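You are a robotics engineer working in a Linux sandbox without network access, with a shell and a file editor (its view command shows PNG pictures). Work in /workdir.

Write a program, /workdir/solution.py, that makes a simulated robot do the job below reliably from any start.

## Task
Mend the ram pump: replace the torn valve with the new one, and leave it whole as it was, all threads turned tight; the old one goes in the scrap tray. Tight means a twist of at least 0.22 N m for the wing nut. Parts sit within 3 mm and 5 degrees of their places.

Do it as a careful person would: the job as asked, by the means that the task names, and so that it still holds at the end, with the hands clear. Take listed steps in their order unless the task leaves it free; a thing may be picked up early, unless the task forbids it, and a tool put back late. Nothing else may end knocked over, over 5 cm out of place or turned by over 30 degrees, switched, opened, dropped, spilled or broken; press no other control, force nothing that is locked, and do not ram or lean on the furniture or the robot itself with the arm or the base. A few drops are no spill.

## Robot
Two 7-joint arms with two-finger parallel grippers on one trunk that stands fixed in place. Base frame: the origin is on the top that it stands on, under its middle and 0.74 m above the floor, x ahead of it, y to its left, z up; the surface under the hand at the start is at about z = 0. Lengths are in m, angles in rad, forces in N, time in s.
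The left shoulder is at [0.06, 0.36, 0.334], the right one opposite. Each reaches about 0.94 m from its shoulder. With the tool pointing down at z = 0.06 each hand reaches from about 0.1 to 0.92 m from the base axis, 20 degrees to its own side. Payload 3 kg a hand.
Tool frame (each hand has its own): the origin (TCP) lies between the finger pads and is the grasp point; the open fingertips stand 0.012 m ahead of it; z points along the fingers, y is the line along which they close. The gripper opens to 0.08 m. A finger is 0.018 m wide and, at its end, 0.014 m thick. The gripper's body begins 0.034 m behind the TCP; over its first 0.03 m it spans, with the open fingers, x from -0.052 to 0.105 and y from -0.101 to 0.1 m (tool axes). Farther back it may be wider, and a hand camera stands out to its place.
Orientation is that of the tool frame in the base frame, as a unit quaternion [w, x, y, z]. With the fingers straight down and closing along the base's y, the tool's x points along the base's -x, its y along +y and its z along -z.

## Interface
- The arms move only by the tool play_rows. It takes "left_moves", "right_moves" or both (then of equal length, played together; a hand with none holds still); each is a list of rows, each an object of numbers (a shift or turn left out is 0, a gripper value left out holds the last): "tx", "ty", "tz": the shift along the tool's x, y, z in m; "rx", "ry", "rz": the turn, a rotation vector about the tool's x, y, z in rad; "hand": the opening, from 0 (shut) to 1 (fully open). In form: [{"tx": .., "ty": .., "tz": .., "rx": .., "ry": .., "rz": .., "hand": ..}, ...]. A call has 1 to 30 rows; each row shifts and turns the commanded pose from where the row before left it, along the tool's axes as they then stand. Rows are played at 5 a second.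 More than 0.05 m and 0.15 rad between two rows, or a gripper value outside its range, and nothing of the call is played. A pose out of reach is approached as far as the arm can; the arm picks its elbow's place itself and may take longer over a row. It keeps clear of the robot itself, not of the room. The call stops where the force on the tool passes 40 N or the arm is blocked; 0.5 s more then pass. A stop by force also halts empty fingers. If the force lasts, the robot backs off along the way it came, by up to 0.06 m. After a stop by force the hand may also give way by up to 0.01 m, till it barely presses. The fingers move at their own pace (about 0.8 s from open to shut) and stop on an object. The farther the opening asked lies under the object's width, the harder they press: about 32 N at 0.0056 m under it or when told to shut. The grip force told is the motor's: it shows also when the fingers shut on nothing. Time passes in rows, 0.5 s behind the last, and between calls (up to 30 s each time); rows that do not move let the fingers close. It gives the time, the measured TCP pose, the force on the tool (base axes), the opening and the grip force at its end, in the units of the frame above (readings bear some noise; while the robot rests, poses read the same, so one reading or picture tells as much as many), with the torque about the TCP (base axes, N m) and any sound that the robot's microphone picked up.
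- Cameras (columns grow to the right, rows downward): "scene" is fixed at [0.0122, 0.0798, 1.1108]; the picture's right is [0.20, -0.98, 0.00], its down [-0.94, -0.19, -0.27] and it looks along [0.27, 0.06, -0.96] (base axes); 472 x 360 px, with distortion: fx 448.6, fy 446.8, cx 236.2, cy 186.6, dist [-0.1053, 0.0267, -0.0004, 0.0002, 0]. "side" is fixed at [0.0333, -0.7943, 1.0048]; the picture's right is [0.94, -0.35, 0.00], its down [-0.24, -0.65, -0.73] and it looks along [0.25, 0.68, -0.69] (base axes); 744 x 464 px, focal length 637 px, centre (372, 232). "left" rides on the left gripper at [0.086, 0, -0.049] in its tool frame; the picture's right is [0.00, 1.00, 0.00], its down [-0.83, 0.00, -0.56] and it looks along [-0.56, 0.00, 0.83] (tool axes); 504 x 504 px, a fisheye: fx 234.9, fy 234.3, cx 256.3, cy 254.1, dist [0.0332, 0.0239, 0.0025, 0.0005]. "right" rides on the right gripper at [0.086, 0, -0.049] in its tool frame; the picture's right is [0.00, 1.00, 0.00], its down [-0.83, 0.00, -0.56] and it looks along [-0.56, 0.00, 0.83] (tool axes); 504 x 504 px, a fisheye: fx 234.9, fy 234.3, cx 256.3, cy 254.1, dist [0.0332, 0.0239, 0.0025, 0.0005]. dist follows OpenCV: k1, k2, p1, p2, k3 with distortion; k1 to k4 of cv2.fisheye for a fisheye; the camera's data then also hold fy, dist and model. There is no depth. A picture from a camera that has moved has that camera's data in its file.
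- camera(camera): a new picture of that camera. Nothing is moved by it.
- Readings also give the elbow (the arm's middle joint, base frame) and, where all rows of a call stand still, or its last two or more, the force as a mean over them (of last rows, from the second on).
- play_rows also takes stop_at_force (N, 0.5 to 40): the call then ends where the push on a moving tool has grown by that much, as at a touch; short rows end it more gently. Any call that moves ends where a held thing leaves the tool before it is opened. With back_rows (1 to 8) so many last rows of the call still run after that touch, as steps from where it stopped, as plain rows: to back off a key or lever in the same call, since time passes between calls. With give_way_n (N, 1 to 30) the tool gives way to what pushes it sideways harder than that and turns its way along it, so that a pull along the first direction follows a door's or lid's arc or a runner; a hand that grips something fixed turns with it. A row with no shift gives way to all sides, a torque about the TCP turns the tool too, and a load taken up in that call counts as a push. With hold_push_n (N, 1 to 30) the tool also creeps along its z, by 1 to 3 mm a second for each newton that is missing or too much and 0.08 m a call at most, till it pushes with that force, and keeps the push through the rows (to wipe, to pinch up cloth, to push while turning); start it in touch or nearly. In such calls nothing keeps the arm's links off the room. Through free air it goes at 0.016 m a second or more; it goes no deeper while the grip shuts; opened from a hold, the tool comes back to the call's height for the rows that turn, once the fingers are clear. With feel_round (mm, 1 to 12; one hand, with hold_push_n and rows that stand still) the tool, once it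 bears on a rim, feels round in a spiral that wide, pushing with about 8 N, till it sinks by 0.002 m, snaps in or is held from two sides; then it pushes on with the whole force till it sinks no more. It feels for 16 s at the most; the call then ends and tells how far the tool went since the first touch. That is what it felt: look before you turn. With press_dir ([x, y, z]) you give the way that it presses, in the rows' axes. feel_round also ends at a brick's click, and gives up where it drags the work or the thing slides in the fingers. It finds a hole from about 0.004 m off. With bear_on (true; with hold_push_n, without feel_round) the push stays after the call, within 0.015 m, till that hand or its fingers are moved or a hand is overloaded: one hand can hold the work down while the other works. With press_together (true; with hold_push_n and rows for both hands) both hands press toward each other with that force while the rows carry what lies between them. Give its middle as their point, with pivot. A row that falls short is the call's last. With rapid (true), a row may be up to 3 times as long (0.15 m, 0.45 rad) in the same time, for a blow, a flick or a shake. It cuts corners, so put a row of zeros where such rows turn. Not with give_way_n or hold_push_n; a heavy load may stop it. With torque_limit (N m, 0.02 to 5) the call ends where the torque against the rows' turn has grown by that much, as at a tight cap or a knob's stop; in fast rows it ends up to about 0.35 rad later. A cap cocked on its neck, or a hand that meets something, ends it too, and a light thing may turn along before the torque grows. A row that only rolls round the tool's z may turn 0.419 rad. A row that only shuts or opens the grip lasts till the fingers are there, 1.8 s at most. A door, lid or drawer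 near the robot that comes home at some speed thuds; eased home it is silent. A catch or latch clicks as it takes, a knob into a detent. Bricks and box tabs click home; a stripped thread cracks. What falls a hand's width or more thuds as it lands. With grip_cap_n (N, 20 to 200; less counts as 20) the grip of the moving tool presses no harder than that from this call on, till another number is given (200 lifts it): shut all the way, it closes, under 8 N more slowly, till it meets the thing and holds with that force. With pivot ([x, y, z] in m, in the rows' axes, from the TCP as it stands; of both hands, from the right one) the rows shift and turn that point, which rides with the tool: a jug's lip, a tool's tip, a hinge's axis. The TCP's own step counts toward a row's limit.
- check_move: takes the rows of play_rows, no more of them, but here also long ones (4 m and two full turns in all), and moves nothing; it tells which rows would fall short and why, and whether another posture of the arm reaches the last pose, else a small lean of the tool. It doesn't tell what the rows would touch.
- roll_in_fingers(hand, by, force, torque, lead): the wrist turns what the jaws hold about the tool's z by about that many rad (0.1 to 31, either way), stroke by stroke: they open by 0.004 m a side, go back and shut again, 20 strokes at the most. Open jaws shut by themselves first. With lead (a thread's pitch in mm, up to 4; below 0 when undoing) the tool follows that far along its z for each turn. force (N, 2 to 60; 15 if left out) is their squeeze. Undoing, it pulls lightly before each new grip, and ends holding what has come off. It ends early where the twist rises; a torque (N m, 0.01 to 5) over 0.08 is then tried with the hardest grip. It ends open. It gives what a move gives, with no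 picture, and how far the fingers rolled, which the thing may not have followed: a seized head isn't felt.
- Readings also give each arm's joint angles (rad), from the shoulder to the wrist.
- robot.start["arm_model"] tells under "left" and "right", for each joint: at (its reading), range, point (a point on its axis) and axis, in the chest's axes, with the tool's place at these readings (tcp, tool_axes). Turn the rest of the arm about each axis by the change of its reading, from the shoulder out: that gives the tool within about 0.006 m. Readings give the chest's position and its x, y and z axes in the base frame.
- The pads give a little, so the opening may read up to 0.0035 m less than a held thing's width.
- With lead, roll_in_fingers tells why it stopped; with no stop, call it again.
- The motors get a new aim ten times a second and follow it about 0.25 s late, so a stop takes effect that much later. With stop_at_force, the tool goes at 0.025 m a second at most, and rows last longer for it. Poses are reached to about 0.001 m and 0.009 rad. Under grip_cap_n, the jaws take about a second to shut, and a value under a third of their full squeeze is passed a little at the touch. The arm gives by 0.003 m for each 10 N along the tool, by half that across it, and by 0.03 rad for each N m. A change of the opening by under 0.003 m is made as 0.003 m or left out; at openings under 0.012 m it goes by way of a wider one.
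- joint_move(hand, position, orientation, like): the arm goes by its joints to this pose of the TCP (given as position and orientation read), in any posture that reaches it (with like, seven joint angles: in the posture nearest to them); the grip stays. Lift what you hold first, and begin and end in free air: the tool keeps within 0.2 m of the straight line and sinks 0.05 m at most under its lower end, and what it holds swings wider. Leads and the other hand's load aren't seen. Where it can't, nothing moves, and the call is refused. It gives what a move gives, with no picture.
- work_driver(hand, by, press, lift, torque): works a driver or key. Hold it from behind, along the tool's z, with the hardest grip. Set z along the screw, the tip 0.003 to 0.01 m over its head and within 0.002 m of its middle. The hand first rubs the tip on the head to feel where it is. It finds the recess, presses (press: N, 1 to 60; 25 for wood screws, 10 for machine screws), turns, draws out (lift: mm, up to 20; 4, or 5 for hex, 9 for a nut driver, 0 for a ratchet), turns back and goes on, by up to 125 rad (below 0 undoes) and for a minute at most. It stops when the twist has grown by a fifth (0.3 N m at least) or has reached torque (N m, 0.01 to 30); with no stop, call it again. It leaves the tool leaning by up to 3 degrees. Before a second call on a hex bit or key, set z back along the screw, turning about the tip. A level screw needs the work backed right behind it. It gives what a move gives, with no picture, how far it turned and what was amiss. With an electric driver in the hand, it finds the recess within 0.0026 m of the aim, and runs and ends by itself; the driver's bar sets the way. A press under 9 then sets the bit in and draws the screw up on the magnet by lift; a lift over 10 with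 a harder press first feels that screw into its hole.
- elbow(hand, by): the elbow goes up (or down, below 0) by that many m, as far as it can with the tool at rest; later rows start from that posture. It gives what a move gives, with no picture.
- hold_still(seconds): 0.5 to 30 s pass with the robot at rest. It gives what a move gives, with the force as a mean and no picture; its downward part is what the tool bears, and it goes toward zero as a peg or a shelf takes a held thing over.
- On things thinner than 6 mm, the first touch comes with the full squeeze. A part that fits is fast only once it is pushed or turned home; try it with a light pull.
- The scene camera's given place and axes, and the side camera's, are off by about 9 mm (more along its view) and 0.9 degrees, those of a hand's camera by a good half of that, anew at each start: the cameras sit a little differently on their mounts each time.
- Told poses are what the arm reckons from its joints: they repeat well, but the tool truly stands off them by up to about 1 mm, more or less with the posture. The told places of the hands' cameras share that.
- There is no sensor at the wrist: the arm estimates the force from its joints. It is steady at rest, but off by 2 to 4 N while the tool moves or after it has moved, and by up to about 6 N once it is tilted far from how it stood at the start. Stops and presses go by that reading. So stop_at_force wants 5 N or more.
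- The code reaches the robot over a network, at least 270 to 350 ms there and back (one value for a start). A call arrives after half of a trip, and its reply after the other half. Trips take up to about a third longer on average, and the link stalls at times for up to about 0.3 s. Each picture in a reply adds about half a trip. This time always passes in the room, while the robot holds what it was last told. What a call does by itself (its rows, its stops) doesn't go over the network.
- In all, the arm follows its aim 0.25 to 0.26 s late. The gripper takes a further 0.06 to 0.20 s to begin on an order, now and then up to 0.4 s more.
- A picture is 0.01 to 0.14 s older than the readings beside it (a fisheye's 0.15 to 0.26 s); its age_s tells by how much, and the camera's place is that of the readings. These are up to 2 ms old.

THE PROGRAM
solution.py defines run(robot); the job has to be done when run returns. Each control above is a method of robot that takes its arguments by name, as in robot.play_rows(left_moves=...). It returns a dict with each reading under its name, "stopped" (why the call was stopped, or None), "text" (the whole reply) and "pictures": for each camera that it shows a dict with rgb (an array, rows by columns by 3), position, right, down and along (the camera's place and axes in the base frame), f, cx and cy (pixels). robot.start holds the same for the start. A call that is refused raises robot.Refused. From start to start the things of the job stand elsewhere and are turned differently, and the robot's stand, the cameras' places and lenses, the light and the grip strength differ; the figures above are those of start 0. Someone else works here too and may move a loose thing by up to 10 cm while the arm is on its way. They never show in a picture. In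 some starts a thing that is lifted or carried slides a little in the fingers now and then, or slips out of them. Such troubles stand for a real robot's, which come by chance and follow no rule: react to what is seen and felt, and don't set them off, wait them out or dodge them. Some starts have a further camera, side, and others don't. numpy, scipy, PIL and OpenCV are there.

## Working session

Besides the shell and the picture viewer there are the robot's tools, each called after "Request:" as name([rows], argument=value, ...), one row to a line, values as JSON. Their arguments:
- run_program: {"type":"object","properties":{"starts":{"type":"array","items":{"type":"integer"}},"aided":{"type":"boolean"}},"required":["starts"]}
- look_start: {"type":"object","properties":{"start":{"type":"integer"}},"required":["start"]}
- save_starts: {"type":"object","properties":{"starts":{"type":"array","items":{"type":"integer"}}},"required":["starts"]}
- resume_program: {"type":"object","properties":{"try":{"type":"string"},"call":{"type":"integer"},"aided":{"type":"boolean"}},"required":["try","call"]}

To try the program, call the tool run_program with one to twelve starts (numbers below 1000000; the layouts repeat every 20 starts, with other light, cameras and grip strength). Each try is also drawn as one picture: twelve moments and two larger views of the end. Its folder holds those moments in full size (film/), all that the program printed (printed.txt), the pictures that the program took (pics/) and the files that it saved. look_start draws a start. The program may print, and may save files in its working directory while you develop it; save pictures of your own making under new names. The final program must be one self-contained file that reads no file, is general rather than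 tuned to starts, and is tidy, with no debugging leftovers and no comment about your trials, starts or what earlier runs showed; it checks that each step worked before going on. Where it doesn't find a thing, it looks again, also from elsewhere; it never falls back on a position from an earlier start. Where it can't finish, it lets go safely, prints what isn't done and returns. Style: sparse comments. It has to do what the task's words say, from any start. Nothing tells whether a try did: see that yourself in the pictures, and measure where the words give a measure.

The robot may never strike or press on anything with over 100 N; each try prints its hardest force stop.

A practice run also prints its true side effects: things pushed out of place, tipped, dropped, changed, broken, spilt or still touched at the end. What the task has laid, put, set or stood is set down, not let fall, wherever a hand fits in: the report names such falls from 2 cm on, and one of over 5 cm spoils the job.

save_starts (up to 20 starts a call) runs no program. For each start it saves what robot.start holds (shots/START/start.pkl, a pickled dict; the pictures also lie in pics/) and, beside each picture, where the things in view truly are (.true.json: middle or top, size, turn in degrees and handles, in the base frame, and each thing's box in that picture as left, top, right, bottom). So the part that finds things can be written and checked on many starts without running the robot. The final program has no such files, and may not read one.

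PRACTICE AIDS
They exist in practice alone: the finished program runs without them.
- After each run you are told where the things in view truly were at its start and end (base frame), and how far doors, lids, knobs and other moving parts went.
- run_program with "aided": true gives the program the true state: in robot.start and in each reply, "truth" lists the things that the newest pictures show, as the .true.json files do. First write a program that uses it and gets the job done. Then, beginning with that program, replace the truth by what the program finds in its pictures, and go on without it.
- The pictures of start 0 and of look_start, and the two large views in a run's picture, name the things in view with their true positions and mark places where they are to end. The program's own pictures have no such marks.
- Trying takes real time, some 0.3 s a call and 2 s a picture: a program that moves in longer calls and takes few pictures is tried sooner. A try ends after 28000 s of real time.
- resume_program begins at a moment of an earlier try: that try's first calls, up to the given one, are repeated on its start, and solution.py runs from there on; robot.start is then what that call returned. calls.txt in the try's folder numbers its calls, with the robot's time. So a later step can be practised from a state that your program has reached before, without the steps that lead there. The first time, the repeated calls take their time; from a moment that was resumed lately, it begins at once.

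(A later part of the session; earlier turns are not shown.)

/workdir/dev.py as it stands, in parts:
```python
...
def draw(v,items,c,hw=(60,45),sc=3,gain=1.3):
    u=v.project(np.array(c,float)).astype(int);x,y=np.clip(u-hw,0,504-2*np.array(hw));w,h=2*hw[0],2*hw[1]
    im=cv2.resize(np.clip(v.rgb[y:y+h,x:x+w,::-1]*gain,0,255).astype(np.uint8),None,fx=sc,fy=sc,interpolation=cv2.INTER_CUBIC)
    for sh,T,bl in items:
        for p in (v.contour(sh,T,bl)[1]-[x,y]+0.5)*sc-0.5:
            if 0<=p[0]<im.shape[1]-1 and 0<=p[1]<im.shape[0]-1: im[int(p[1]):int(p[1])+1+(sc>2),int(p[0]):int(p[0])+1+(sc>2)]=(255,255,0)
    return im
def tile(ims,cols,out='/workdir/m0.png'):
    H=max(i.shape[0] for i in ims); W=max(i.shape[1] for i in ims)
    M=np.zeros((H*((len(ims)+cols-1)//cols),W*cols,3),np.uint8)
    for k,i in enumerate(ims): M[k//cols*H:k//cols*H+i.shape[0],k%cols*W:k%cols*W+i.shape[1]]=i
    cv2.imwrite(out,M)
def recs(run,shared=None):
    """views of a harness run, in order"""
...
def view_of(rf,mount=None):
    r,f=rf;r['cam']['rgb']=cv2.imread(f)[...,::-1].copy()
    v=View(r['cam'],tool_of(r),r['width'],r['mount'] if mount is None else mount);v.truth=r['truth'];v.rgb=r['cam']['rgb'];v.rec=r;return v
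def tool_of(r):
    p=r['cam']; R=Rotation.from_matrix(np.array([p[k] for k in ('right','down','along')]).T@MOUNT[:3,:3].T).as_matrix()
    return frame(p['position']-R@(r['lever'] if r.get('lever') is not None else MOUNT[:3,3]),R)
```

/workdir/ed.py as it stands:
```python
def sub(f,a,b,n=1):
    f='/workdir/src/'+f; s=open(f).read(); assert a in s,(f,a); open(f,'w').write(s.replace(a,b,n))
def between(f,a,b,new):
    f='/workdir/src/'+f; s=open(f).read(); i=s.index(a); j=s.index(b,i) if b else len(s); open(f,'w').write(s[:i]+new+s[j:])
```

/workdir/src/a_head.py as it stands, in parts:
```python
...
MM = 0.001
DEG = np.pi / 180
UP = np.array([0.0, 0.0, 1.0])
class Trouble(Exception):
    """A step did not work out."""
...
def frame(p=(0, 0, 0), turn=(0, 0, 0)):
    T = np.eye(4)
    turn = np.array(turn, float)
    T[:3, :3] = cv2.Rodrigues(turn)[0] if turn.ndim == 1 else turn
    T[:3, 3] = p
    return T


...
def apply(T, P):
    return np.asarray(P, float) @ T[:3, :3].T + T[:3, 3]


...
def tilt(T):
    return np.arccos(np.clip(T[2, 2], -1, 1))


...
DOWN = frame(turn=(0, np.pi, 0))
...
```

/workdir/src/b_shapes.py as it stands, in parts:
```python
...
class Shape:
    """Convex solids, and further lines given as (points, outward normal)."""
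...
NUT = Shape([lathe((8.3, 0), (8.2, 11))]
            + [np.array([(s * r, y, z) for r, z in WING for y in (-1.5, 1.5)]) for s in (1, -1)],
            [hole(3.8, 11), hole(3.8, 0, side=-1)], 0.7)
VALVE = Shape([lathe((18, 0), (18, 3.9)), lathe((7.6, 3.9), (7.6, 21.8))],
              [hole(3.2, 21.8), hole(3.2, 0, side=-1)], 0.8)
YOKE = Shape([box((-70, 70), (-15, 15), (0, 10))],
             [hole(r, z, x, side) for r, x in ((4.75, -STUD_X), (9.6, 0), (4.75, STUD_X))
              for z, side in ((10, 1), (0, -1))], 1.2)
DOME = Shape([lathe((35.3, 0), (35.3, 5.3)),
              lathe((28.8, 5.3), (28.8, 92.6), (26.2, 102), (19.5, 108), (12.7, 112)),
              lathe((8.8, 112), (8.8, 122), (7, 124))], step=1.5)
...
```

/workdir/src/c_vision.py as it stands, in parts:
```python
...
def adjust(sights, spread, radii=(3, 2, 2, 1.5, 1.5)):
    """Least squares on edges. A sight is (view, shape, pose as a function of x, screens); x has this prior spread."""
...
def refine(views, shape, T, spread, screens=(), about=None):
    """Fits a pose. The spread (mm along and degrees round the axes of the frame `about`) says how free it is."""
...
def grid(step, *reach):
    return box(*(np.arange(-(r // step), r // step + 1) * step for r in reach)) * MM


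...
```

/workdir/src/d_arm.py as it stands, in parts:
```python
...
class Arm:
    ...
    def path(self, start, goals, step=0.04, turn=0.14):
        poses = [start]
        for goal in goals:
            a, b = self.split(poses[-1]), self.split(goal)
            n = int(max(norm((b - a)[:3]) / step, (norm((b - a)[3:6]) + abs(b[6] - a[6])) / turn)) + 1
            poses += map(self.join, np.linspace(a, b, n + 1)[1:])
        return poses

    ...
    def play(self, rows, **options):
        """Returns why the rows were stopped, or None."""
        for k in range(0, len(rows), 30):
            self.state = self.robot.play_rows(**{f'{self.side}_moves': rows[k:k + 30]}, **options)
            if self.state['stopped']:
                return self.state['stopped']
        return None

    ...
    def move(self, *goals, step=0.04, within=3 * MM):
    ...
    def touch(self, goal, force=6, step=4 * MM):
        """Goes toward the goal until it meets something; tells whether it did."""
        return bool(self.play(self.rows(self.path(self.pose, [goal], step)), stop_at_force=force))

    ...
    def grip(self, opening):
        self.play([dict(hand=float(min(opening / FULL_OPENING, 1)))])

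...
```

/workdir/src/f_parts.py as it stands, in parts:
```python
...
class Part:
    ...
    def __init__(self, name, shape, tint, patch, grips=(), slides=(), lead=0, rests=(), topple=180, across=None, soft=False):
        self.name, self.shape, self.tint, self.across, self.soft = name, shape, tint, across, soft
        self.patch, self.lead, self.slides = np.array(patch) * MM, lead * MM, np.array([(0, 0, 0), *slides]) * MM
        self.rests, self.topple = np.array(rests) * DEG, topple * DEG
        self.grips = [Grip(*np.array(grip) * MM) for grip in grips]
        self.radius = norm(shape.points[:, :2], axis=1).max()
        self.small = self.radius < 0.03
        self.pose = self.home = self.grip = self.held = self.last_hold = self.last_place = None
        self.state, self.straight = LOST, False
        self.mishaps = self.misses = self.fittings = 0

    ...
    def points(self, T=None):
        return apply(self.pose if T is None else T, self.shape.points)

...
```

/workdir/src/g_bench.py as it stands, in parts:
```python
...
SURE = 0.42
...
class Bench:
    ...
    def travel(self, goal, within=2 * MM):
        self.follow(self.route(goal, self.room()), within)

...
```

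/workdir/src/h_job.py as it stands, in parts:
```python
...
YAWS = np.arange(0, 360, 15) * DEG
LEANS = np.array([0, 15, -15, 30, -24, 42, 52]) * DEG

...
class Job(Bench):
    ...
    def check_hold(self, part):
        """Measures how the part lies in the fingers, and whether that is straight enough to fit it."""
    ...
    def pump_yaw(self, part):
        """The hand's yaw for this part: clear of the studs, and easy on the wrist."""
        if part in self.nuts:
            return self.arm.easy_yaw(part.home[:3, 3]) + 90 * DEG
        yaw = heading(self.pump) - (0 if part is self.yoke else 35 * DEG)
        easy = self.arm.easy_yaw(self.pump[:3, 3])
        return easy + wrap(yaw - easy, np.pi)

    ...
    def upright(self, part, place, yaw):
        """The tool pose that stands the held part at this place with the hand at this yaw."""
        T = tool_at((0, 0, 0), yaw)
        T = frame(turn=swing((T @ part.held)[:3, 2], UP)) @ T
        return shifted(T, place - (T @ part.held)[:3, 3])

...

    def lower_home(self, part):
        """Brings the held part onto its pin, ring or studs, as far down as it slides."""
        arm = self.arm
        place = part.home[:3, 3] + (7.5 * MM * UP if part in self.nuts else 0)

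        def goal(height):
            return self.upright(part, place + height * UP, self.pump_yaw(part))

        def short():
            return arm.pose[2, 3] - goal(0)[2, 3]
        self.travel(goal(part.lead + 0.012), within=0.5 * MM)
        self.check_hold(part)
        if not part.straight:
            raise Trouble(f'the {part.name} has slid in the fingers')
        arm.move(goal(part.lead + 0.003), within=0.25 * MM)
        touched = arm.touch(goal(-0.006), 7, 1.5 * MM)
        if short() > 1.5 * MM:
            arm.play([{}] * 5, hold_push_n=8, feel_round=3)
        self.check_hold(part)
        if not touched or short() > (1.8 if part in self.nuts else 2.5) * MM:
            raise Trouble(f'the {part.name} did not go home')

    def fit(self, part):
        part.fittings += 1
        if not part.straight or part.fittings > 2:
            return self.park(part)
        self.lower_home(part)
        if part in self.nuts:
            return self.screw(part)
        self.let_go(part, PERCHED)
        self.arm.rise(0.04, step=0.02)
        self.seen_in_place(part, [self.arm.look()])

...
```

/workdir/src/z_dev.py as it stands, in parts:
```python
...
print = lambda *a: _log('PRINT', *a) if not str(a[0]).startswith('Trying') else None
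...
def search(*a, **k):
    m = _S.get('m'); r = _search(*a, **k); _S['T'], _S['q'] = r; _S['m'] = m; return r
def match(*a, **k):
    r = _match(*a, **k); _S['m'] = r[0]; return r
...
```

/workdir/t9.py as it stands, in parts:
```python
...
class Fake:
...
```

```bash
cd /workdir && cat > t28.py <<'EOF'
from dev import *
ims=[]
for run,n in (('035_start145',504),('035_start147',521),('035_start142',575),('035_start148',489)):
    v=view_of([r for r in recs(run) if r[0]['n']==n][0]); held=[p for p in v.rec['parts'] if p[3]=='held'][0][2]
    held=held.copy(); held[0,3]=0
    squash = inv(held[:3, :3]) @ np.diag([1, min(1, v.width / 0.0152), 1]) @ held[:3, :3]
    shape = Shape([c @ squash for c in VALVE.solids], [(c @ squash, n) for c, n in VALVE.lines])
    T=v.tool@held
    ims.append(draw(v,[],T[:3,3]+.008*UP,(50,50),4)); ims.append(draw(v,[(shape,T,())],T[:3,3]+.008*UP,(50,50),4))
tile(ims,4)
EOF
python3 t28.py
```

```text
(no output)
```

View /workdir/m0.png

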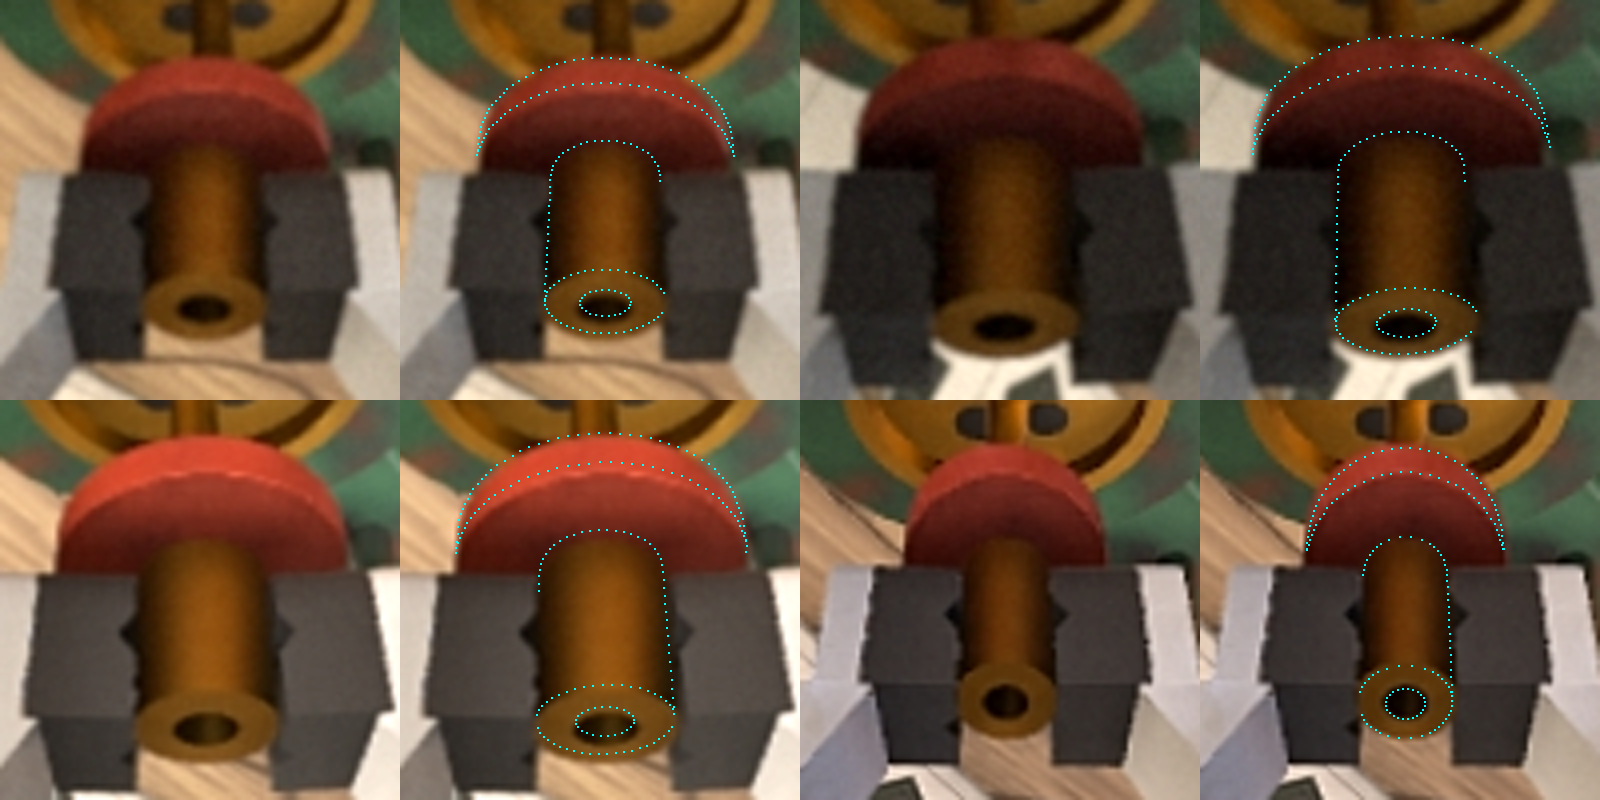

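```bash
cd /workdir && cat > t29.py <<'EOF'
from dev import *
import os
np.set_printoptions(precision=2,suppress=True,linewidth=220,sign=' ')
C=np.array([0,0,.0109])
for d in sorted(glob.glob('runs/035_start*')):
    R=recs(d[5:]); cnt=0
    for k,(r,f) in enumerate(R):
        st=r['stack']; P=[p for p in r['parts'] if p[3]=='held']
        if not('check_hold' in st and P and P[0][0]=='new valve' and r['truth']): continue
        tv=[t for t in r['truth'] if 'new valve' in t['name']]
        if not tv or tv[0].get('tilt',0)>1: continue
        if 'lower_home' in R[k-1][0]['stack'] and 'lower_home' in st: continue
        cnt+=1
        if cnt>2: break
        v=view_of((r,f)); held=P[0][2].copy(); c=apply(inv(v.tool),tv[0]['centre'])
        H=frame(c,DOWN[:3,:3]); s0=v.width/.0152
        def pose(x): 
            S=np.diag([1+x[3],s0+x[4],1+x[5],1]); return v.tool@frame(x[:3])@H@S@frame(-C)
        x=adjust([(v,VALVE,pose,())],np.array([.001,.001,.0005,.08,.08,.08]),(4,3,2,2,1.5,1.5))
        print(d[5:],r['n'],'w %.1f s0 %.2f'%(v.width*1e3,s0),'true',c*1e3,'fit',(c+x[:3])*1e3,'scale',x[3:]+[1,s0,1],'q %.2f'%match([v],VALVE,pose(x))[0], tv[0].get('size'))
EOF
python3 t29.py
```

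```text
035_start129 478 w 13.3 s0 0.88 true [-5.32 -0.69  9.79] fit [-5.15 -0.52  9.92] scale [ 0.98  0.79  0.95] q 0.42 [0.036, 0.036, 0.022]
035_start129 486 w 13.3 s0 0.88 true [-5.2  -0.29  9.9 ] fit [-5.14 -0.05  9.98] scale [ 0.97  0.87  0.93] q 0.39 [0.036, 0.036, 0.022]
035_start130 473 w 13.3 s0 0.88 true [-0.1   0.58  8.34] fit [-0.21 -0.05  8.32] scale [ 1.04  0.83  0.97] q 0.70 [0.036, 0.036, 0.022]
035_start130 482 w 13.3 s0 0.88 true [ 0.26  1.15  8.55] fit [-0.12  0.05  8.4 ] scale [ 1.06  0.84  0.98] q 0.70 [0.036, 0.036, 0.022]
035_start131 540 w 13.4 s0 0.88 true [-5.08  0.26  9.44] fit [-5.04  0.07  9.5 ] scale [ 0.99  0.88  0.93] q 0.36 [0.036, 0.036, 0.022]
035_start131 549 w 13.4 s0 0.88 true [-5.61 -0.56 10.1 ] fit [-5.47 -0.12 10.19] scale [ 1.02  0.87  0.93] q 0.44 [0.036, 0.036, 0.022]
035_start140 464 w 10.4 s0 0.68 true [ 3.23 -0.75  9.59] fit [ 3.69 -0.53  9.69] scale [ 1.02  0.71  1.06] q 0.46 [0.036, 0.036, 0.022]
035_start140 472 w 10.4 s0 0.68 true [ 2.63 -0.93  9.79] fit [ 2.36 -0.06  9.73] scale [ 0.93  0.71  0.98] q 0.47 [0.036, 0.036, 0.022]
035_start141 509 w 13.5 s0 0.89 true [ 1.3   1.04  7.98] fit [ 0.49 -0.03  7.69] scale [ 1.01  0.87  1.  ] q 0.72 [0.036, 0.036, 0.022]
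035_start141 516 w 13.5 s0 0.89 true [ 1.09  1.1   8.67] fit [-0.17  0.    8.19] scale [ 1.03  0.88  1.  ] q 0.71 [0.036, 0.036, 0.022]
035_start142 569 w 13.2 s0 0.87 true [ 0.08  0.3   8.33] fit [-0.27  0.06  8.18] scale [ 1.02  0.85  1.  ] q 0.65 [0.036, 0.036, 0.022]
035_start142 575 w 13.2 s0 0.87 true [ 0.72 -0.08  8.72] fit [-0.36  0.12  8.24] scale [ 1.05  0.87  0.99] q 0.68 [0.036, 0.036, 0.022]
035_start144 484 w 13.6 s0 0.89 true [ 2.74  0.14  9.68] fit [ 3.14  0.24  9.76] scale [ 1.02  0.89  1.05] q 0.44 [0.036, 0.036, 0.022]
035_start144 492 w 13.6 s0 0.89 true [ 3.11 -0.27  9.5 ] fit [ 3.23 -0.33  9.48] scale [ 1.02  0.91  1.05] q 0.46 [0.036, 0.036, 0.022]
035_start145 495 w 13.6 s0 0.89 true [ 0.08 -0.34  7.42] fit [ 0.03  0.05  7.38] scale [ 1.06  0.86  0.99] q 0.68 [0.036, 0.036, 0.022]
035_start145 504 w 13.6 s0 0.89 true [ 0.19 -0.19  7.97] fit [-0.19  0.19  7.85] scale [ 0.98  0.88  0.99] q 0.67 [0.036, 0.036, 0.022]
035_start146 721 w 13.6 s0 0.89 true [-0.03 -0.01  8.11] fit [-0.39 -0.03  7.99] scale [ 1.03  0.89  0.98] q 0.69 [0.036, 0.036, 0.022]
035_start146 730 w 13.6 s0 0.89 true [ 0.13 -0.23 12.98] fit [-0.02 -0.04 12.94] scale [ 1.04  0.88  0.97] q 0.71 [0.036, 0.036, 0.022]
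035_start147 483 w 13.8 s0 0.91 true [ 0.38 -0.05  8.82] fit [-0.46 -0.04  8.47] scale [ 1.04  0.85  0.98] q 0.64 [0.036, 0.036, 0.022]
035_start147 515 w 13.8 s0 0.91 true [ 0.71 -0.1   8.85] fit [-0.45 -0.05  8.4 ] scale [ 1.02  0.85  0.97] q 0.57 [0.036, 0.036, 0.022]
035_start148 480 w 10.1 s0 0.66 true [ 1.49 -0.01  8.45] fit [ 0.41 -0.18  8.08] scale [ 1.01  0.67  0.99] q 0.70 [0.036, 0.036, 0.022]
035_start148 489 w 10.1 s0 0.66 true [ 0.71  0.51  8.49] fit [ 0.09 -0.08  8.27] scale [ 1.03  0.68  0.98] q 0.66 [0.036, 0.036, 0.022]
```

```bash
cd /workdir && cat > t30.py <<'EOF'
from dev import *
import os
np.set_printoptions(precision=1,suppress=True,linewidth=220,sign=' ')
KEY={'new valve':'new valve','wing nut':'wing nut','air dome':'air dome','yoke':'yoke bar'}; SH={'new valve':VALVE,'wing nut':NUT,'air dome':DOME,'yoke':YOKE}
SP=[None,(1,.5,.1,.1,.3,.1),(.3,.5,.6,.1,.3,.1),(.1,.5,1,.1,.3,.1),(.15,.5,.3,.1,.3,.1)]
out={}
for d in sorted(glob.glob('runs/0[23][0-9]_start*')):
    if not os.path.exists(d+'/rec.bin') or int(d[5:8])<26: continue
    try: R=recs(d[5:])
    except Exception: continue
    if not R or not R[0][0]['truth'] or 'take_stock' not in R[0][0]['stack']: continue
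    if R[-1][0].get('lever') is None and d.endswith(('129','131')): continue
    dome=[t for t in R[0][0]['truth'] if 'dome' in t['name']][0]
    for k,(r,f) in enumerate(R[:-1]):
        st=r['stack']; P=[p for p in r['parts'] if p[3]=='held']
        if not('check_hold' in st and 'pick_up' in st and 'lower_home' in R[k+1][0]['stack'] and P): continue
        name=P[0][0]; V=[view_of(R[k]),view_of(R[k+1])]; r2=R[k+1][0]
        tv=[t for t in r2['truth'] if KEY[name] in t['name'] and 'centre' in t]
        if not tv: continue
        t=min(tv,key=lambda t:norm(np.array(t['centre'])-V[1].tool[:3,3])); c=np.array(t['centre'])
        if t.get('tilt',0)>1: continue
        tr=apply(inv(V[1].tool),c)*1e3; pe=(np.array(dome['centre'])-r['pump'][:3,3])*1e3; pe[2]-=132; pt=V[1].tool[:3,:3].T@pe
        line=[]
        for sp in SP:
            held=P[0][2].copy()
            for v in V if sp else ():
                shape=SH[name]
                if name=='new valve':
                    sq=np.diag([1,1,1.]); sq=inv(held[:3,:3])@np.diag([1,min(1,v.width/.0152),1])@held[:3,:3]
                    shape=Shape([c@sq for c in shape.solids],[(c@sq,n) for c,n in shape.lines])
                held=inv(v.tool)@refine([v],shape,v.tool@held,sp,about=v.tool)
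            m=tr-apply(held,(0,0,SH[name].points[:,2].max()/2))*1e3-pt
            line.append(m)
        if abs(line[0][2])>2.5: continue
        out.setdefault(name,[]).append(line)
for n,a in out.items():
    a=np.array(a); print(n,len(a))
    for i,sp in enumerate(SP): print('  ',sp,'mean',a[:,i].mean(0),'sd',a[:,i].std(0),'max xy %.1f'%norm(a[:,i,:2],axis=1).max(), np.sort(a[:,i,0])[[0,1,2,-3,-2,-1]])
EOF
python3 t30.py
```

```text
new valve 22
   None mean [ 1.  -0.2 -0.1] sd [ 0.5  0.5  0.4] max xy 2.2 [-0.1  0.1  0.5  1.9  2.   2. ]
   (1, 0.5, 0.1, 0.1, 0.3, 0.1) mean [ 1.9 -0.3 -0.1] sd [ 1.   0.5  0.4] max xy 3.9 [ 0.3  0.5  1.1  3.5  3.6  3.8]
   (0.3, 0.5, 0.6, 0.1, 0.3, 0.1) mean [ 1.2 -0.3  0.4] sd [ 0.6  0.5  0.5] max xy 2.4 [-0.   0.1  0.6  2.1  2.1  2.3]
   (0.1, 0.5, 1, 0.1, 0.3, 0.1) mean [ 1.  -0.3  0.4] sd [ 0.5  0.5  0.5] max xy 2.3 [-0.1  0.1  0.5  1.9  2.   2. ]
   (0.15, 0.5, 0.3, 0.1, 0.3, 0.1) mean [ 1.1 -0.3  0.4] sd [ 0.6  0.6  0.4] max xy 2.4 [-0.   0.1  0.6  2.   2.1  2.2]
air dome 17
   None mean [ 0.4  0.   0.1] sd [ 0.3  0.4  0.3] max xy 1.3 [ 0.   0.1  0.1  0.8  0.8  1.2]
   (1, 0.5, 0.1, 0.1, 0.3, 0.1) mean [-0.1 -0.   0.1] sd [ 0.3  0.5  0.3] max xy 0.9 [-0.8 -0.6 -0.4  0.1  0.1  0.4]
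   (0.3, 0.5, 0.6, 0.1, 0.3, 0.1) mean [ 0.1 -0.   0.9] sd [ 0.3  0.4  0.7] max xy 0.9 [-0.6 -0.3 -0.2  0.3  0.5  0.8]
   (0.1, 0.5, 1, 0.1, 0.3, 0.1) mean [ 0.3 -0.   0.8] sd [ 0.3  0.4  0.9] max xy 1.0 [-0.3 -0.1  0.   0.5  0.7  1. ]
   (0.15, 0.5, 0.3, 0.1, 0.3, 0.1) mean [ 0.3 -0.   0.5] sd [ 0.3  0.4  0.6] max xy 1.0 [-0.2 -0.   0.   0.5  0.6  1. ]
yoke 15
   None mean [-0.3 -0.1  0.1] sd [ 0.3  0.3  0.6] max xy 0.9 [-0.9 -0.8 -0.7  0.1  0.1  0.2]
   (1, 0.5, 0.1, 0.1, 0.3, 0.1) mean [-0.2 -0.1  0.2] sd [ 0.4  0.3  0.6] max xy 1.0 [-0.9 -0.8 -0.6  0.1  0.3  0.4]
   (0.3, 0.5, 0.6, 0.1, 0.3, 0.1) mean [-0.2 -0.1  0.3] sd [ 0.4  0.3  0.4] max xy 1.0 [-1.  -0.8 -0.6  0.3  0.4  0.4]
   (0.1, 0.5, 1, 0.1, 0.3, 0.1) mean [-0.3 -0.1  0.3] sd [ 0.4  0.3  0.4] max xy 0.9 [-0.9 -0.8 -0.6  0.2  0.3  0.4]
   (0.15, 0.5, 0.3, 0.1, 0.3, 0.1) mean [-0.3 -0.1  0.3] sd [ 0.4  0.3  0.5] max xy 1.0 [-0.9 -0.8 -0.6  0.2  0.3  0.4]
wing nut 34
   None mean [ 0.1  0.1 -0.1] sd [ 0.5  0.4  0.4] max xy 2.0 [-1.  -0.8 -0.5  0.6  0.9  2. ]
   (1, 0.5, 0.1, 0.1, 0.3, 0.1) mean [ 0.5 -0.  -0. ] sd [ 0.5  0.4  0.4] max xy 1.7 [-0.4 -0.4 -0.3  1.3  1.3  1.6]
   (0.3, 0.5, 0.6, 0.1, 0.3, 0.1) mean [ 0.   0.   0.3] sd [ 0.5  0.4  0.4] max xy 1.5 [-1.  -0.8 -0.5  0.6  1.   1.5]
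   (0.1, 0.5, 1, 0.1, 0.3, 0.1) mean [ 0.1  0.   0.3] sd [ 0.5  0.4  0.5] max xy 1.9 [-1.  -0.8 -0.5  0.6  0.9  1.9]
   (0.15, 0.5, 0.3, 0.1, 0.3, 0.1) mean [ 0.1  0.   0.3] sd [ 0.5  0.4  0.5] max xy 1.7 [-1.  -0.8 -0.5  0.6  1.   1.7]
```

```bash
cd /workdir && sed -n '/^ 6[4-9][0-9] /p;/^ 7[0-4][0-9] /p' runs/035_start140/log.txt | cut -c1-230; grep -h "limit at 40" runs/035_start131/log.txt | cut -c1-300
```

```text
 640  930   confirm wing nut q0.58 TRUE-est [-0.2 -0.2  0.9] tilt 0/0
 643  933   confirm wing nut q0.60 TRUE-est [ 0.2 -0.5  0.9] tilt 0/0
 644  938   . {'stop_at_force': 8} z14.9 F [-0.3, -0.2, 0.3] Mz 0.06 w 0.0556 
 649  944   close_on w39.2 g41 F[-0.4  0.8  2.7]
 652  947   check_hold held(-2.6 0.1 16.2 lean 2.4 -0.1) q0.60 alt 0.63 held(-2.8 0.0 16.2 lean 2.4 -0.1) ok w39.2 TRUE-est [-1.2 -2.3  1.6] tilt 0/2
 652  947  J [  4  33  18 261 -30  21 -51]
 652  947  > fit wing nut
 660  960   check_hold held(-2.9 0.2 16.1 lean 2.4 -0.1) q0.69 alt 0.68 held(-1.7 0.5 15.1 lean 2.1 0.0) ok w39.2 TRUE-est [3.1 0.  1.6] tilt 2/0
 665  967   . {'stop_at_force': 7} z216.6 F [0.6, -1.2, -0.2] Mz -0.09 w 0.0392 stopped in row 7 TOUCH
 667  968   check_hold held(-2.8 0.1 16.1 lean 2.3 -0.1) q0.67 alt 0.67 held(-1.5 0.2 15.6 lean 1.6 -0.1) ok w39.2 TRUE-est [3.  0.8 1.8] tilt 2/0
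 667  968   lower_home off home [0.5 0.2 9.1] F[ 1.1 -1.  -0.7]
 667  968   > screw wing nut
 669  972    is_free True F[ 0.2  0.  -0.5]
 669  972    !! TROUBLE in screw : a wing nut did not take the thread | q0.67 tool (372.3 65.8 218.8 y-171 t177.6) w 0.0392 [ 24  10  70 229 -14  74  89]
 669  972  > recover 
 670  975   . {'stop_at_force': 15} z248.2 F [-0.6, 0.2, -0.5] Mz -0.11 w 0.0392 
 672  976   check_hold held(-2.6 0.2 16.1 lean 2.3 -0.0) q0.57 alt 0.58 held(0.3 0.2 13.9 lean -0.7 -0.0) ok w39.2 TRUE-est [-1.2 -0.5  1.5] tilt 3/5
 672  976  J [ 23   4  70 226  -8  81  84]
 672  976  > fit wing nut
 677  985   check_hold held(-2.7 0.2 16.1 lean 2.3 -0.0) q0.68 alt 0.68 held(-1.5 0.2 15.1 lean 2.4 0.1) ok w39.2 TRUE-est [2.5 0.1 1.8] tilt 2/0
 682  992   . {'stop_at_force': 7} z216.9 F [0.5, -1.2, 1.7] Mz 0.05 w 0.0392 stopped in row 5 TOUCH
 684  993   check_hold held(-2.6 0.2 16.1 lean 2.3 -0.0) q0.68 alt 0.68 held(-1.6 0.5 15.2 lean 2.1 -0.0) ok w39.2 TRUE-est [ 2.5 -0.2  1.9] tilt 2/0
 684  993   lower_home off home [-0.   0.1  8.9] F[ 0.4 -1.2  1.7]
 684  993   > screw wing nut
 686  997    is_free True F[ 0.3 -0.4  0. ]
 686  997    !! TROUBLE in screw : a wing nut did not take the thread | q0.68 tool (371.3 65.0 218.5 y-171 t177.4) w 0.0392 [ 30   9  63 229 -13  74  88]
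 686  997  > recover 
 687 1000   . {'stop_at_force': 15} z248.8 F [-0.7, 0.1, -0.3] Mz -0.16 w 0.0392 
 689 1001   check_hold held(-2.4 0.1 16.1 lean 2.3 -0.0) q0.58 alt 0.59 held(0.3 0.2 14.2 lean -0.8 -0.1) ok w39.2 TRUE-est [-1.4 -0.4  1.1] tilt 3/5
 689 1001  J [ 30   3  64 227  -7  81  84]
 689 1001  > fit wing nut
 689 1001   > park wing nut
 690 1001    choose [ 464.2 -241.6   15.8   -2.     1.1    0.    60. ] open 56 db 1.0
 695 1012    check_hold held(-2.4 0.1 16.1 lean 2.3 -0.0) q0.62 alt 0.62 held(-2.1 0.0 15.8 lean 3.0 -0.1) ok w39.2 TRUE-est [-0.4 -2.3  1.6] tilt 2/0
 696 1015    . {'stop_at_force': 6} z19.6 F [0.0, -0.5, -0.4] Mz -0.05 w 0.0392 
 697 1017    . {'stop_at_force': 6} z15.2 F [0.9, -0.5, 0.3] Mz 0.06 w 0.0392 stopped in row 7 TOUCH
 701 1021    confirm wing nut q0.61 TRUE-est [0.2 0.  0.9] tilt 0/0
 701 1021   park (463.8 -241.0 -0.4 y151 t0.0)
 701 1021  J [-28  28  49 260 -49  34 -39]
 701 1021  > pick_up wing nut
 702 1021   choose [ 463.8 -241.    14.6    0.    -0.     0.    60.7] open 56 db 0.0
 708 1027   confirm wing nut q0.58 TRUE-est [ 0.2 -0.1  0.9] tilt 0/0
 711 1030   confirm wing nut q0.61 TRUE-est [ 0.1 -0.1  0.9] tilt 0/0
 712 1035   . {'stop_at_force': 8} z14.8 F [1.1, 0.9, 1.1] Mz -0.1 w 0.0562 
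 717 1041   close_on w39.2 g41 F[ 1.4 -0.1  0.4]
 720 1044   check_hold held(-0.5 0.1 14.5 lean -0.1 -0.3) q0.60 alt 0.62 held(-3.7 0.1 16.3 lean 1.9 -0.4) ok w39.2 TRUE-est [-0.1 -0.7  0.8] tilt 0/0
 720 1044  J [-22  36  39 259 -60  24 -32]
 720 1044  > fit wing nut
 729 1058   check_hold held(-0.6 0.0 14.5 lean -0.0 -0.3) q0.66 alt 0.67 held(-2.7 0.1 16.1 lean -0.7 -0.3) ok w39.2 TRUE-est [ 1.  -0.4 -0.1] tilt 1/0
 734 1065   . {'stop_at_force': 7} z214.1 F [0.0, 0.0, 1.4] Mz -0.07 w 0.0392 stopped in row 6 TOUCH
 736 1066   check_hold held(-0.2 0.1 14.5 lean 0.0 -0.3) q0.67 alt 0.68 held(-1.4 -0.1 15.4 lean 0.8 -0.4) ok w39.2 TRUE-est [0.7 0.1 0. ] tilt 0/0
 736 1066   lower_home off home [-0.2 -0.1  7.8] F[0.3 0.  1. ]
 736 1066   > screw wing nut
 738 1070    is_free False F[ 3.2  5.5 -7.7]
 743 1077    see_nut h7.01 y99.0 q0.69 TRUE-est [ 0.5 -0.  -0.3] tilt 0/0
 745 1080    close_on w39.2 g41 F[-0.9  0.3  0.2]
 810 1140    . {'stop_at_force': 6} z32.6 F [1.5, -1.2, 1.5] Mz -0.07 w 0.0097 stopped in row 14 (right hand): the force on the tool passed its limit at 40 N (the readings are from after the stop)
 811 1141    . {'hold_push_n': 7, 'press_dir': [np.float64(-0.0012153539042493338), np.float64(0.0015897710048994582), np.float64(0.9999979977695154)]} z33.1 F [2.8, -1.1, 1.4] Mz -0.11 w 0.0 stopped in row 2 (right hand): the force on the tool passed its limit at 40 N (the readings are from after t
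1359 1944   . {'stop_at_force': 8} z14.7 F [1.6, -0.7, -2.1] Mz -0.08 w 0.0561 stopped in row 16 (right hand): the force on the tool passed its limit at 40 N (the readings are from after the stop)
```

```bash
cd /workdir && cat > t31.py <<'EOF'
from dev import *
import os
np.set_printoptions(precision=1,suppress=True,linewidth=220,sign=' ')
KEY={'new valve':'new valve','wing nut':'wing nut','air dome':'air dome','yoke':'yoke bar','torn valve':'ram scrap'}; SH={'new valve':VALVE,'wing nut':NUT,'air dome':DOME,'yoke':YOKE,'torn valve':VALVE}
out={}
def true_in_tool(r,name):
    tool=tool_of(r); tv=[t for t in r['truth'] or [] if KEY[name] in t['name'] and 'centre' in t]
    if not tv: return None,None
    t=min(tv,key=lambda t:norm(np.array(t['centre'])-tool[:3,3])); return apply(inv(tool),t['centre'])*1e3,t
for d in sorted(glob.glob('runs/0[23][0-9]_start*')):
    if not os.path.exists(d+'/rec.bin') or int(d[5:8])<26: continue
    try: R=recs(d[5:])
    except Exception: continue
    if not R or not R[0][0]['truth'] or 'take_stock' not in R[0][0]['stack']: continue
    if R[-1][0].get('lever') is None and d.endswith(('129','131')): continue
    for k,(r,f) in enumerate(R[:-1]):
        st=r['stack']; P=[(i,p) for i,p in enumerate(r['parts']) if p[3]=='held']
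        if not P or 'check_hold' not in st: continue
        i,p=P[0]; name=p[0]; r2=R[k+1][0]; a,ta=true_in_tool(r,name)
        if a is None: continue
        if 'check_hold' in r2['stack'] and r2['parts'][i][3]=='held' and 'lower_home' not in st:
            b,tb=true_in_tool(r2,name)
            if b is not None and norm(a-b)>2.2 and norm(b)<100: print('slide',d[5:],r['n'],name,a,b-a,ta.get('tilt'),tb.get('tilt'),'lean %.0f %.0f'%(180-tilt(tool_of(r))/DEG,180-tilt(tool_of(r2))/DEG))
        if 'pick_up' in st and 'lower_home' in r2['stack'] and not ta.get('tilt'):
            r0=R[k-1][0]; c,tc=true_in_tool(r0,name); b,tb=true_in_tool(r2,name)
            if c is None or b is None: continue
            est=apply(inv(tool_of(r0))@p[1],(0,0,SH[name].points[:,2].max()/2))*1e3
            h=apply(p[2],(0,0,SH[name].points[:,2].max()/2))*1e3
            out.setdefault(name,[]).append(np.r_[c-est,a-h,b-h,h[0]])
for n,a in out.items(): a=np.array(a); print(n,len(a),np.median(a,0),a.std(0))
EOF
python3 t31.py
```

```text
slide 026_start120 359 yoke [-0.1  0.3  8.5] [-0.4 -0.6  2.7] 0 0 lean 0 0
slide 026_start122 731 wing nut [-0.9  1.   3.5] [ 1.2 -2.   0.9] 0 0 lean 1 1
slide 026_start128 195 wing nut [-1.1 -1.   5.2] [ 1.3  1.8 -0.5] 0 0 lean 0 0
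slide 026_start128 378 yoke [  0.3   0.8  10.5] [-0.3 -0.   3.7] 0 0 lean 0 0
slide 026_start128 559 yoke [-0.4  0.7  9.5] [-0.3 -0.2  4.3] 0 0 lean 0 0
slide 035_start141 192 wing nut [-0.6 -1.   4.4] [ 0.1  2.2 -0.3] 0 0 lean 0 0
slide 035_start142 664 yoke [-0.3  0.2  8.1] [ 1.  -0.2  3.8] 0 0 lean 0 0
slide 035_start146 601 yoke [ 0.4 -0.4  9.1] [-0.9 -0.4  3.7] 0 0 lean 0 0
slide 035_start146 721 new valve [-0.  -0.   8.1] [ 0.2 -0.2  4.9] 0 0 lean 0 0
new valve 22 [ 0.2 -0.  -0.3  0.4  0.1 -0.6  0.7 -0.2 -0.3  0. ] [ 0.7  0.5  0.5  0.7  0.4  0.5  0.5  0.5  1.2  0.4]
air dome 17 [ 0.5  0.1 -0.1  0.3  0.3 -0.1  0.3 -0.1  0.1  0.1] [ 0.5  0.5  0.4  0.6  0.5  0.5  0.4  0.6  0.6  0.3]
yoke 17 [-0.2  0.  -0.1 -0.3 -0.2 -0.  -0.3  0.   0.2 -0.1] [ 0.5  0.5  0.4  0.5  0.6  0.5  0.6  0.5  1.5  0.4]
wing nut 32 [ 0.   0.  -0.6  0.2  0.  -0.2  0.   0.  -0.1 -0.1] [ 0.6  0.5  0.4  0.7  0.6  0.6  0.6  0.5  0.6  0.4]
```

```bash
cd /workdir && cp -r src old/v3 && python3 - <<'EOF'
from ed import *
between('h_job.py',"        T = refine([view], shape, tool @ part.held","        if support > SURE:\n            part.held",'''        T = refine([view], shape, tool @ part.held, (0.2, 0.5, 0.3, 0.1, 0.3, 0.1), about=tool)
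        support = match([view], shape, T)[0]
        pitched = [tool @ frame(turn=(0, a * DEG, 0)) @ part.held for a in range(-48, 49, 8)]
        # In one picture a slide along the fingers looks much like a shift across them, and is far likelier.
        for across, gain in ((0, 0.03), (9, 0.1)):
            slid, better = search([view], shape, pitched, (grid(1.5, across, 0, 12) + 0.006 * UP) @ tool[:3, :3].T,
                                  lambda T: refine([view], shape, T, (0.2 + across / 7, 0.3, 1.5, 0.3, 3, 1), about=tool))
            alike = norm((slid - T)[:3, 3]) < 1.8 * MM and tilt(inv(T) @ slid) < 4 * DEG
            if better > max(support + gain + 0.05 * alike, SURE):
                T, support = slid, better
''')
EOF
cat > t32.py <<'EOF'
from t9 import *
import os
np.set_printoptions(precision=1,suppress=True,linewidth=220,sign=' ')
KEY={'new valve':'new valve','wing nut':'wing nut','air dome':'air dome','yoke':'yoke bar','torn valve':'ram scrap'}
j=Job(Fake(0)); out={}; j.holding=lambda p:True
D=[d for d in sorted(glob.glob('runs/0[23][0-9]_start*')) if os.path.exists(d+'/rec.bin') and d[5:8] in ('026','035')]
for d in D[int(sys.argv[1])::2]:
    R=recs(d[5:])
    if R[-1][0].get('lever') is None and d.endswith(('129','131')): continue
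    last=None
    for k,(r,f) in enumerate(R[:-1]):
        st=r['stack']; P=[(i,p) for i,p in enumerate(r['parts']) if p[3]=='held']
        if not P or 'check_hold' not in st: continue
        i,p=P[0]; name=p[0]; part=j.parts[i]; v=view_of((r,f))
        if 'pick_up' in st or 'take_off' in st or last!=i: part.held=p[2].copy(); h0=part.held.copy()
        last=i; part.grip=part.grips[0]
        if abs(v.width-part.grip.span)>.006: continue
        j.arm.look=lambda:v; j.check_hold(part)
        tv=[t for t in r['truth'] or [] if KEY[name] in t['name'] and 'centre' in t]
        if not tv: continue
        t=min(tv,key=lambda t:norm(np.array(t['centre'])-v.tool[:3,3])); mid=(0,0,part.shape.points[:,2].max()/2)
        e=(apply(inv(v.tool),t['centre'])-apply(part.held,mid))*1e3; old=R[k+1][0]['parts'][i][2]
        if norm(e)>50: continue
        eo=(apply(inv(v.tool),t['centre'])-apply(old,mid))*1e3 if old is not None else e*np.nan
        et=(t.get('tilt') or 0)-tilt(v.tool@part.held)/DEG
        out.setdefault(name,[]).append(np.r_[e,eo])
        if abs(e[0])>2 or abs(e[2])>2 or abs(et)>4: print(d[5:],r['n'],name,st[-4:-2],'err',e,'old',eo,'tilt',t.get('tilt'),'%.0f'%et,part.straight,flush=True)
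for n,a in out.items(): a=np.array(a); print(n,len(a),np.nanmean(a,0),np.nanstd(a,0))
EOF
(python3 t32.py 0 > o0.txt & python3 t32.py 1 > o1.txt; wait); cat o0.txt o1.txt
```

```text
035_start131 720 new valve ['g', 'check_hold'] err [-10.7  -0.3  17.9] old [ 0.7 -0.3 -1.4] tilt 0 -96 False
035_start131 728 new valve ['g', 'check_hold'] err [-9.6 -0.4 18.6] old [ nan  nan  nan] tilt 2 -92 False
035_start131 928 air dome ['g', 'check_hold'] err [ 0.3 -0.2 -2.3] old [-0.5 -0.2 -1.9] tilt 0 -0 True
035_start131 935 air dome ['g', 'check_hold'] err [ 0.6  0.6 -2.3] old [ nan  nan  nan] tilt 0 -0 True
035_start145 523 new valve ['g', 'check_hold'] err [ 2.3 -0.  -1.5] old [ nan  nan  nan] tilt 1 -1 False
035_start145 559 new valve ['g', 'check_hold'] err [ 2.1 -0.5 -1. ] old [ 4.  -0.5 -2. ] tilt 0 -0 True
035_start145 562 new valve ['g', 'check_hold'] err [ 2.1 -0.6 -1.1] old [ 3.9 -0.5 -2.4] tilt 0 -0 True
035_start145 576 new valve ['g', 'check_hold'] err [ 2.1 -0.8 -1.2] old [ 1.  -0.9 -0.8] tilt 2 2 True
035_start145 579 new valve ['g', 'check_hold'] err [ 2.5 -0.7 -1.3] old [ 1.7 -0.9 -0.9] tilt 2 2 True
035_start145 709 new valve ['g', 'check_hold'] err [ 2.9 -0.7 -0.4] old [ nan  nan  nan] tilt 1 0 False
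035_start145 734 new valve ['g', 'check_hold'] err [ 2.3 -0.1 -0.3] old [ 3.4 -0.2 -0.8] tilt 0 -0 True
035_start145 843 new valve ['g', 'check_hold'] err [ 2.2 -0.4 -1. ] old [ 2.6 -0.4 -1.5] tilt 0 -0 True
035_start145 853 new valve ['g', 'check_hold'] err [ 2.4 -0.5 -1.2] old [ nan  nan  nan] tilt 1 1 True
035_start145 910 new valve ['g', 'check_hold'] err [ 2.2 -0.7 -1.3] old [ 0.1 -0.9  0. ] tilt 1 1 True
035_start145 913 new valve ['g', 'check_hold'] err [ 2.4 -0.5 -1. ] old [ 0.7 -0.7  0.1] tilt 1 1 True
035_start145 920 new valve ['g', 'check_hold'] err [ 2.7 -0.2 -1.1] old [ nan  nan  nan] tilt 0 -0 True
wing nut 119 [-0.  -0.1  0.1  0.1 -0.1  0.2] [ 0.6  0.6  0.5  0.9  0.5  0.7]
yoke 46 [-0.4  0.1  0.2 -0.4  0.1 -0.1] [ 0.4  0.6  0.5  0.4  0.6  0.6]
air dome 46 [ 0.1  0.3  0.3 -0.1  0.3 -0. ] [ 0.6  0.6  0.9  0.5  0.6  0.8]
new valve 89 [ 0.9 -0.3 -0.   1.8 -0.3 -0.9] [ 1.8  0.6  2.8  1.   0.5  0.7]
026_start121 472 new valve ['g', 'check_hold'] err [ 2.   0.2  0.4] old [ 2.2  0.2  0.4] tilt 0 -0 True
035_start142 583 new valve ['g', 'check_hold'] err [ 2.6 -0.3  0.2] old [ 1.9 -0.2  0.5] tilt 0 -1 True
035_start142 586 new valve ['g', 'check_hold'] err [ 2.3 -0.   0.1] old [ 1.8  0.   0.3] tilt 0 -1 True
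035_start142 603 new valve ['g', 'check_hold'] err [ 2.  -0.8  0.2] old [ nan  nan  nan] tilt 0 -1 True
wing nut 100 [ 0.2  0.1  0.1  0.8  0.1 -0.2] [ 0.6  0.5  0.4  0.9  0.5  0.6]
yoke 45 [-0.2 -0.   0.2 -0.  -0.1  0. ] [ 0.5  0.5  0.3  0.5  0.5  0.4]
air dome 44 [ 0.2 -0.   0.5  0.  -0.1 -0.1] [ 0.5  0.5  0.5  0.5  0.5  0.3]
new valve 43 [ 0.8 -0.2 -0.   1.1 -0.1 -0.2] [ 0.7  0.4  0.3  0.6  0.4  0.5]
```

```bash
cd /workdir && python3 - <<'EOF'
from ed import *
between('h_job.py',"    def lower_home(self, part):","    def fit(self, part):",'''    def lower_home(self, part):
        """Brings the held part onto its pin, ring or studs, as far down as it slides. Each try aims a little differently."""
        arm, aim = self.arm, frame(AIMS[part.tries % len(AIMS)])
        place = part.home[:3, 3] + (7.5 * MM * UP if part in self.nuts else 0)

        def goal(height):
            return self.upright(part, place + height * UP, self.pump_yaw(part)) @ aim

        def short():
            return arm.pose[2, 3] - goal(0)[2, 3]
        self.travel(goal(part.lead + 0.012), within=0.5 * MM)
        self.check_hold(part)
        if not part.straight:
            raise Trouble(f'the {part.name} has slid in the fingers')
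        part.tries += 1
        arm.move(goal(part.lead + 0.003), within=0.25 * MM)
        touched = arm.touch(goal(-0.006), 7, 1.5 * MM)
        if not part.soft and short() > 1.5 * MM:
            arm.play([{}] * 5, hold_push_n=8, feel_round=3)
        elif 1.5 * MM < short() < part.lead - 6 * MM:
            arm.touch(goal(-0.004), 12, MM)
        self.check_hold(part)
        if not touched or short() > (1.8 if part in self.nuts else 2.5) * MM:
            raise Trouble(f'the {part.name} did not go home')

''')
sub('h_job.py',"LEANS = np","AIMS = np.array([(0, 0, 0), (-1.5, 0, 0), (1.5, 0, 0), (-3, 0, 0), (0, 1.5, 0), (0, -1.5, 0)]) * MM\nLEANS = np")
sub('f_parts.py',"self.mishaps = self.misses = self.fittings = 0","self.mishaps = self.misses = self.fittings = self.tries = 0")
EOF
tail -12 runs/035_start143/log.txt | cut -c1-250; ls runs/035_start143 | tr '\n' ' '; tail -3 runs/035_start143/calls.txt | cut -c1-300
```

```text
 574  731   choose None
 574  731   > drag new valve
 615  731    choose None
 615  731  PRINT Giving up: the hand cannot get at the new valve
 616  765  PRINT While letting go: the arm fell short of its way
 616  765  PRINT Not done: the new valve is astray, not in its place
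 616  765  PRINT Not done: the air dome is parked, not in its place
 616  765  PRINT Not done: the yoke is parked, not in its place
 616  765  PRINT Not done: the wing nut is parked, not in its place
 616  765  PRINT Not done: the wing nut is parked, not in its place
 616  765  PRINT Not done: the wing nuts are not tightened
 616  765  END cpu 32
calls.txt film film.png log.txt pics printed.txt rec.bin solution.py state_200.pkl state_212.pkl state_334.pkl state_348.pkl state_363.pkl state_377.pkl state_393.pkl state_406.pkl state_418.pkl state_452.pkl state_464.pkl state_513.pkl state_67.pkl 614 763.5 s check_move
615 763.9 s check_move
616 764.9 s play_rows
```

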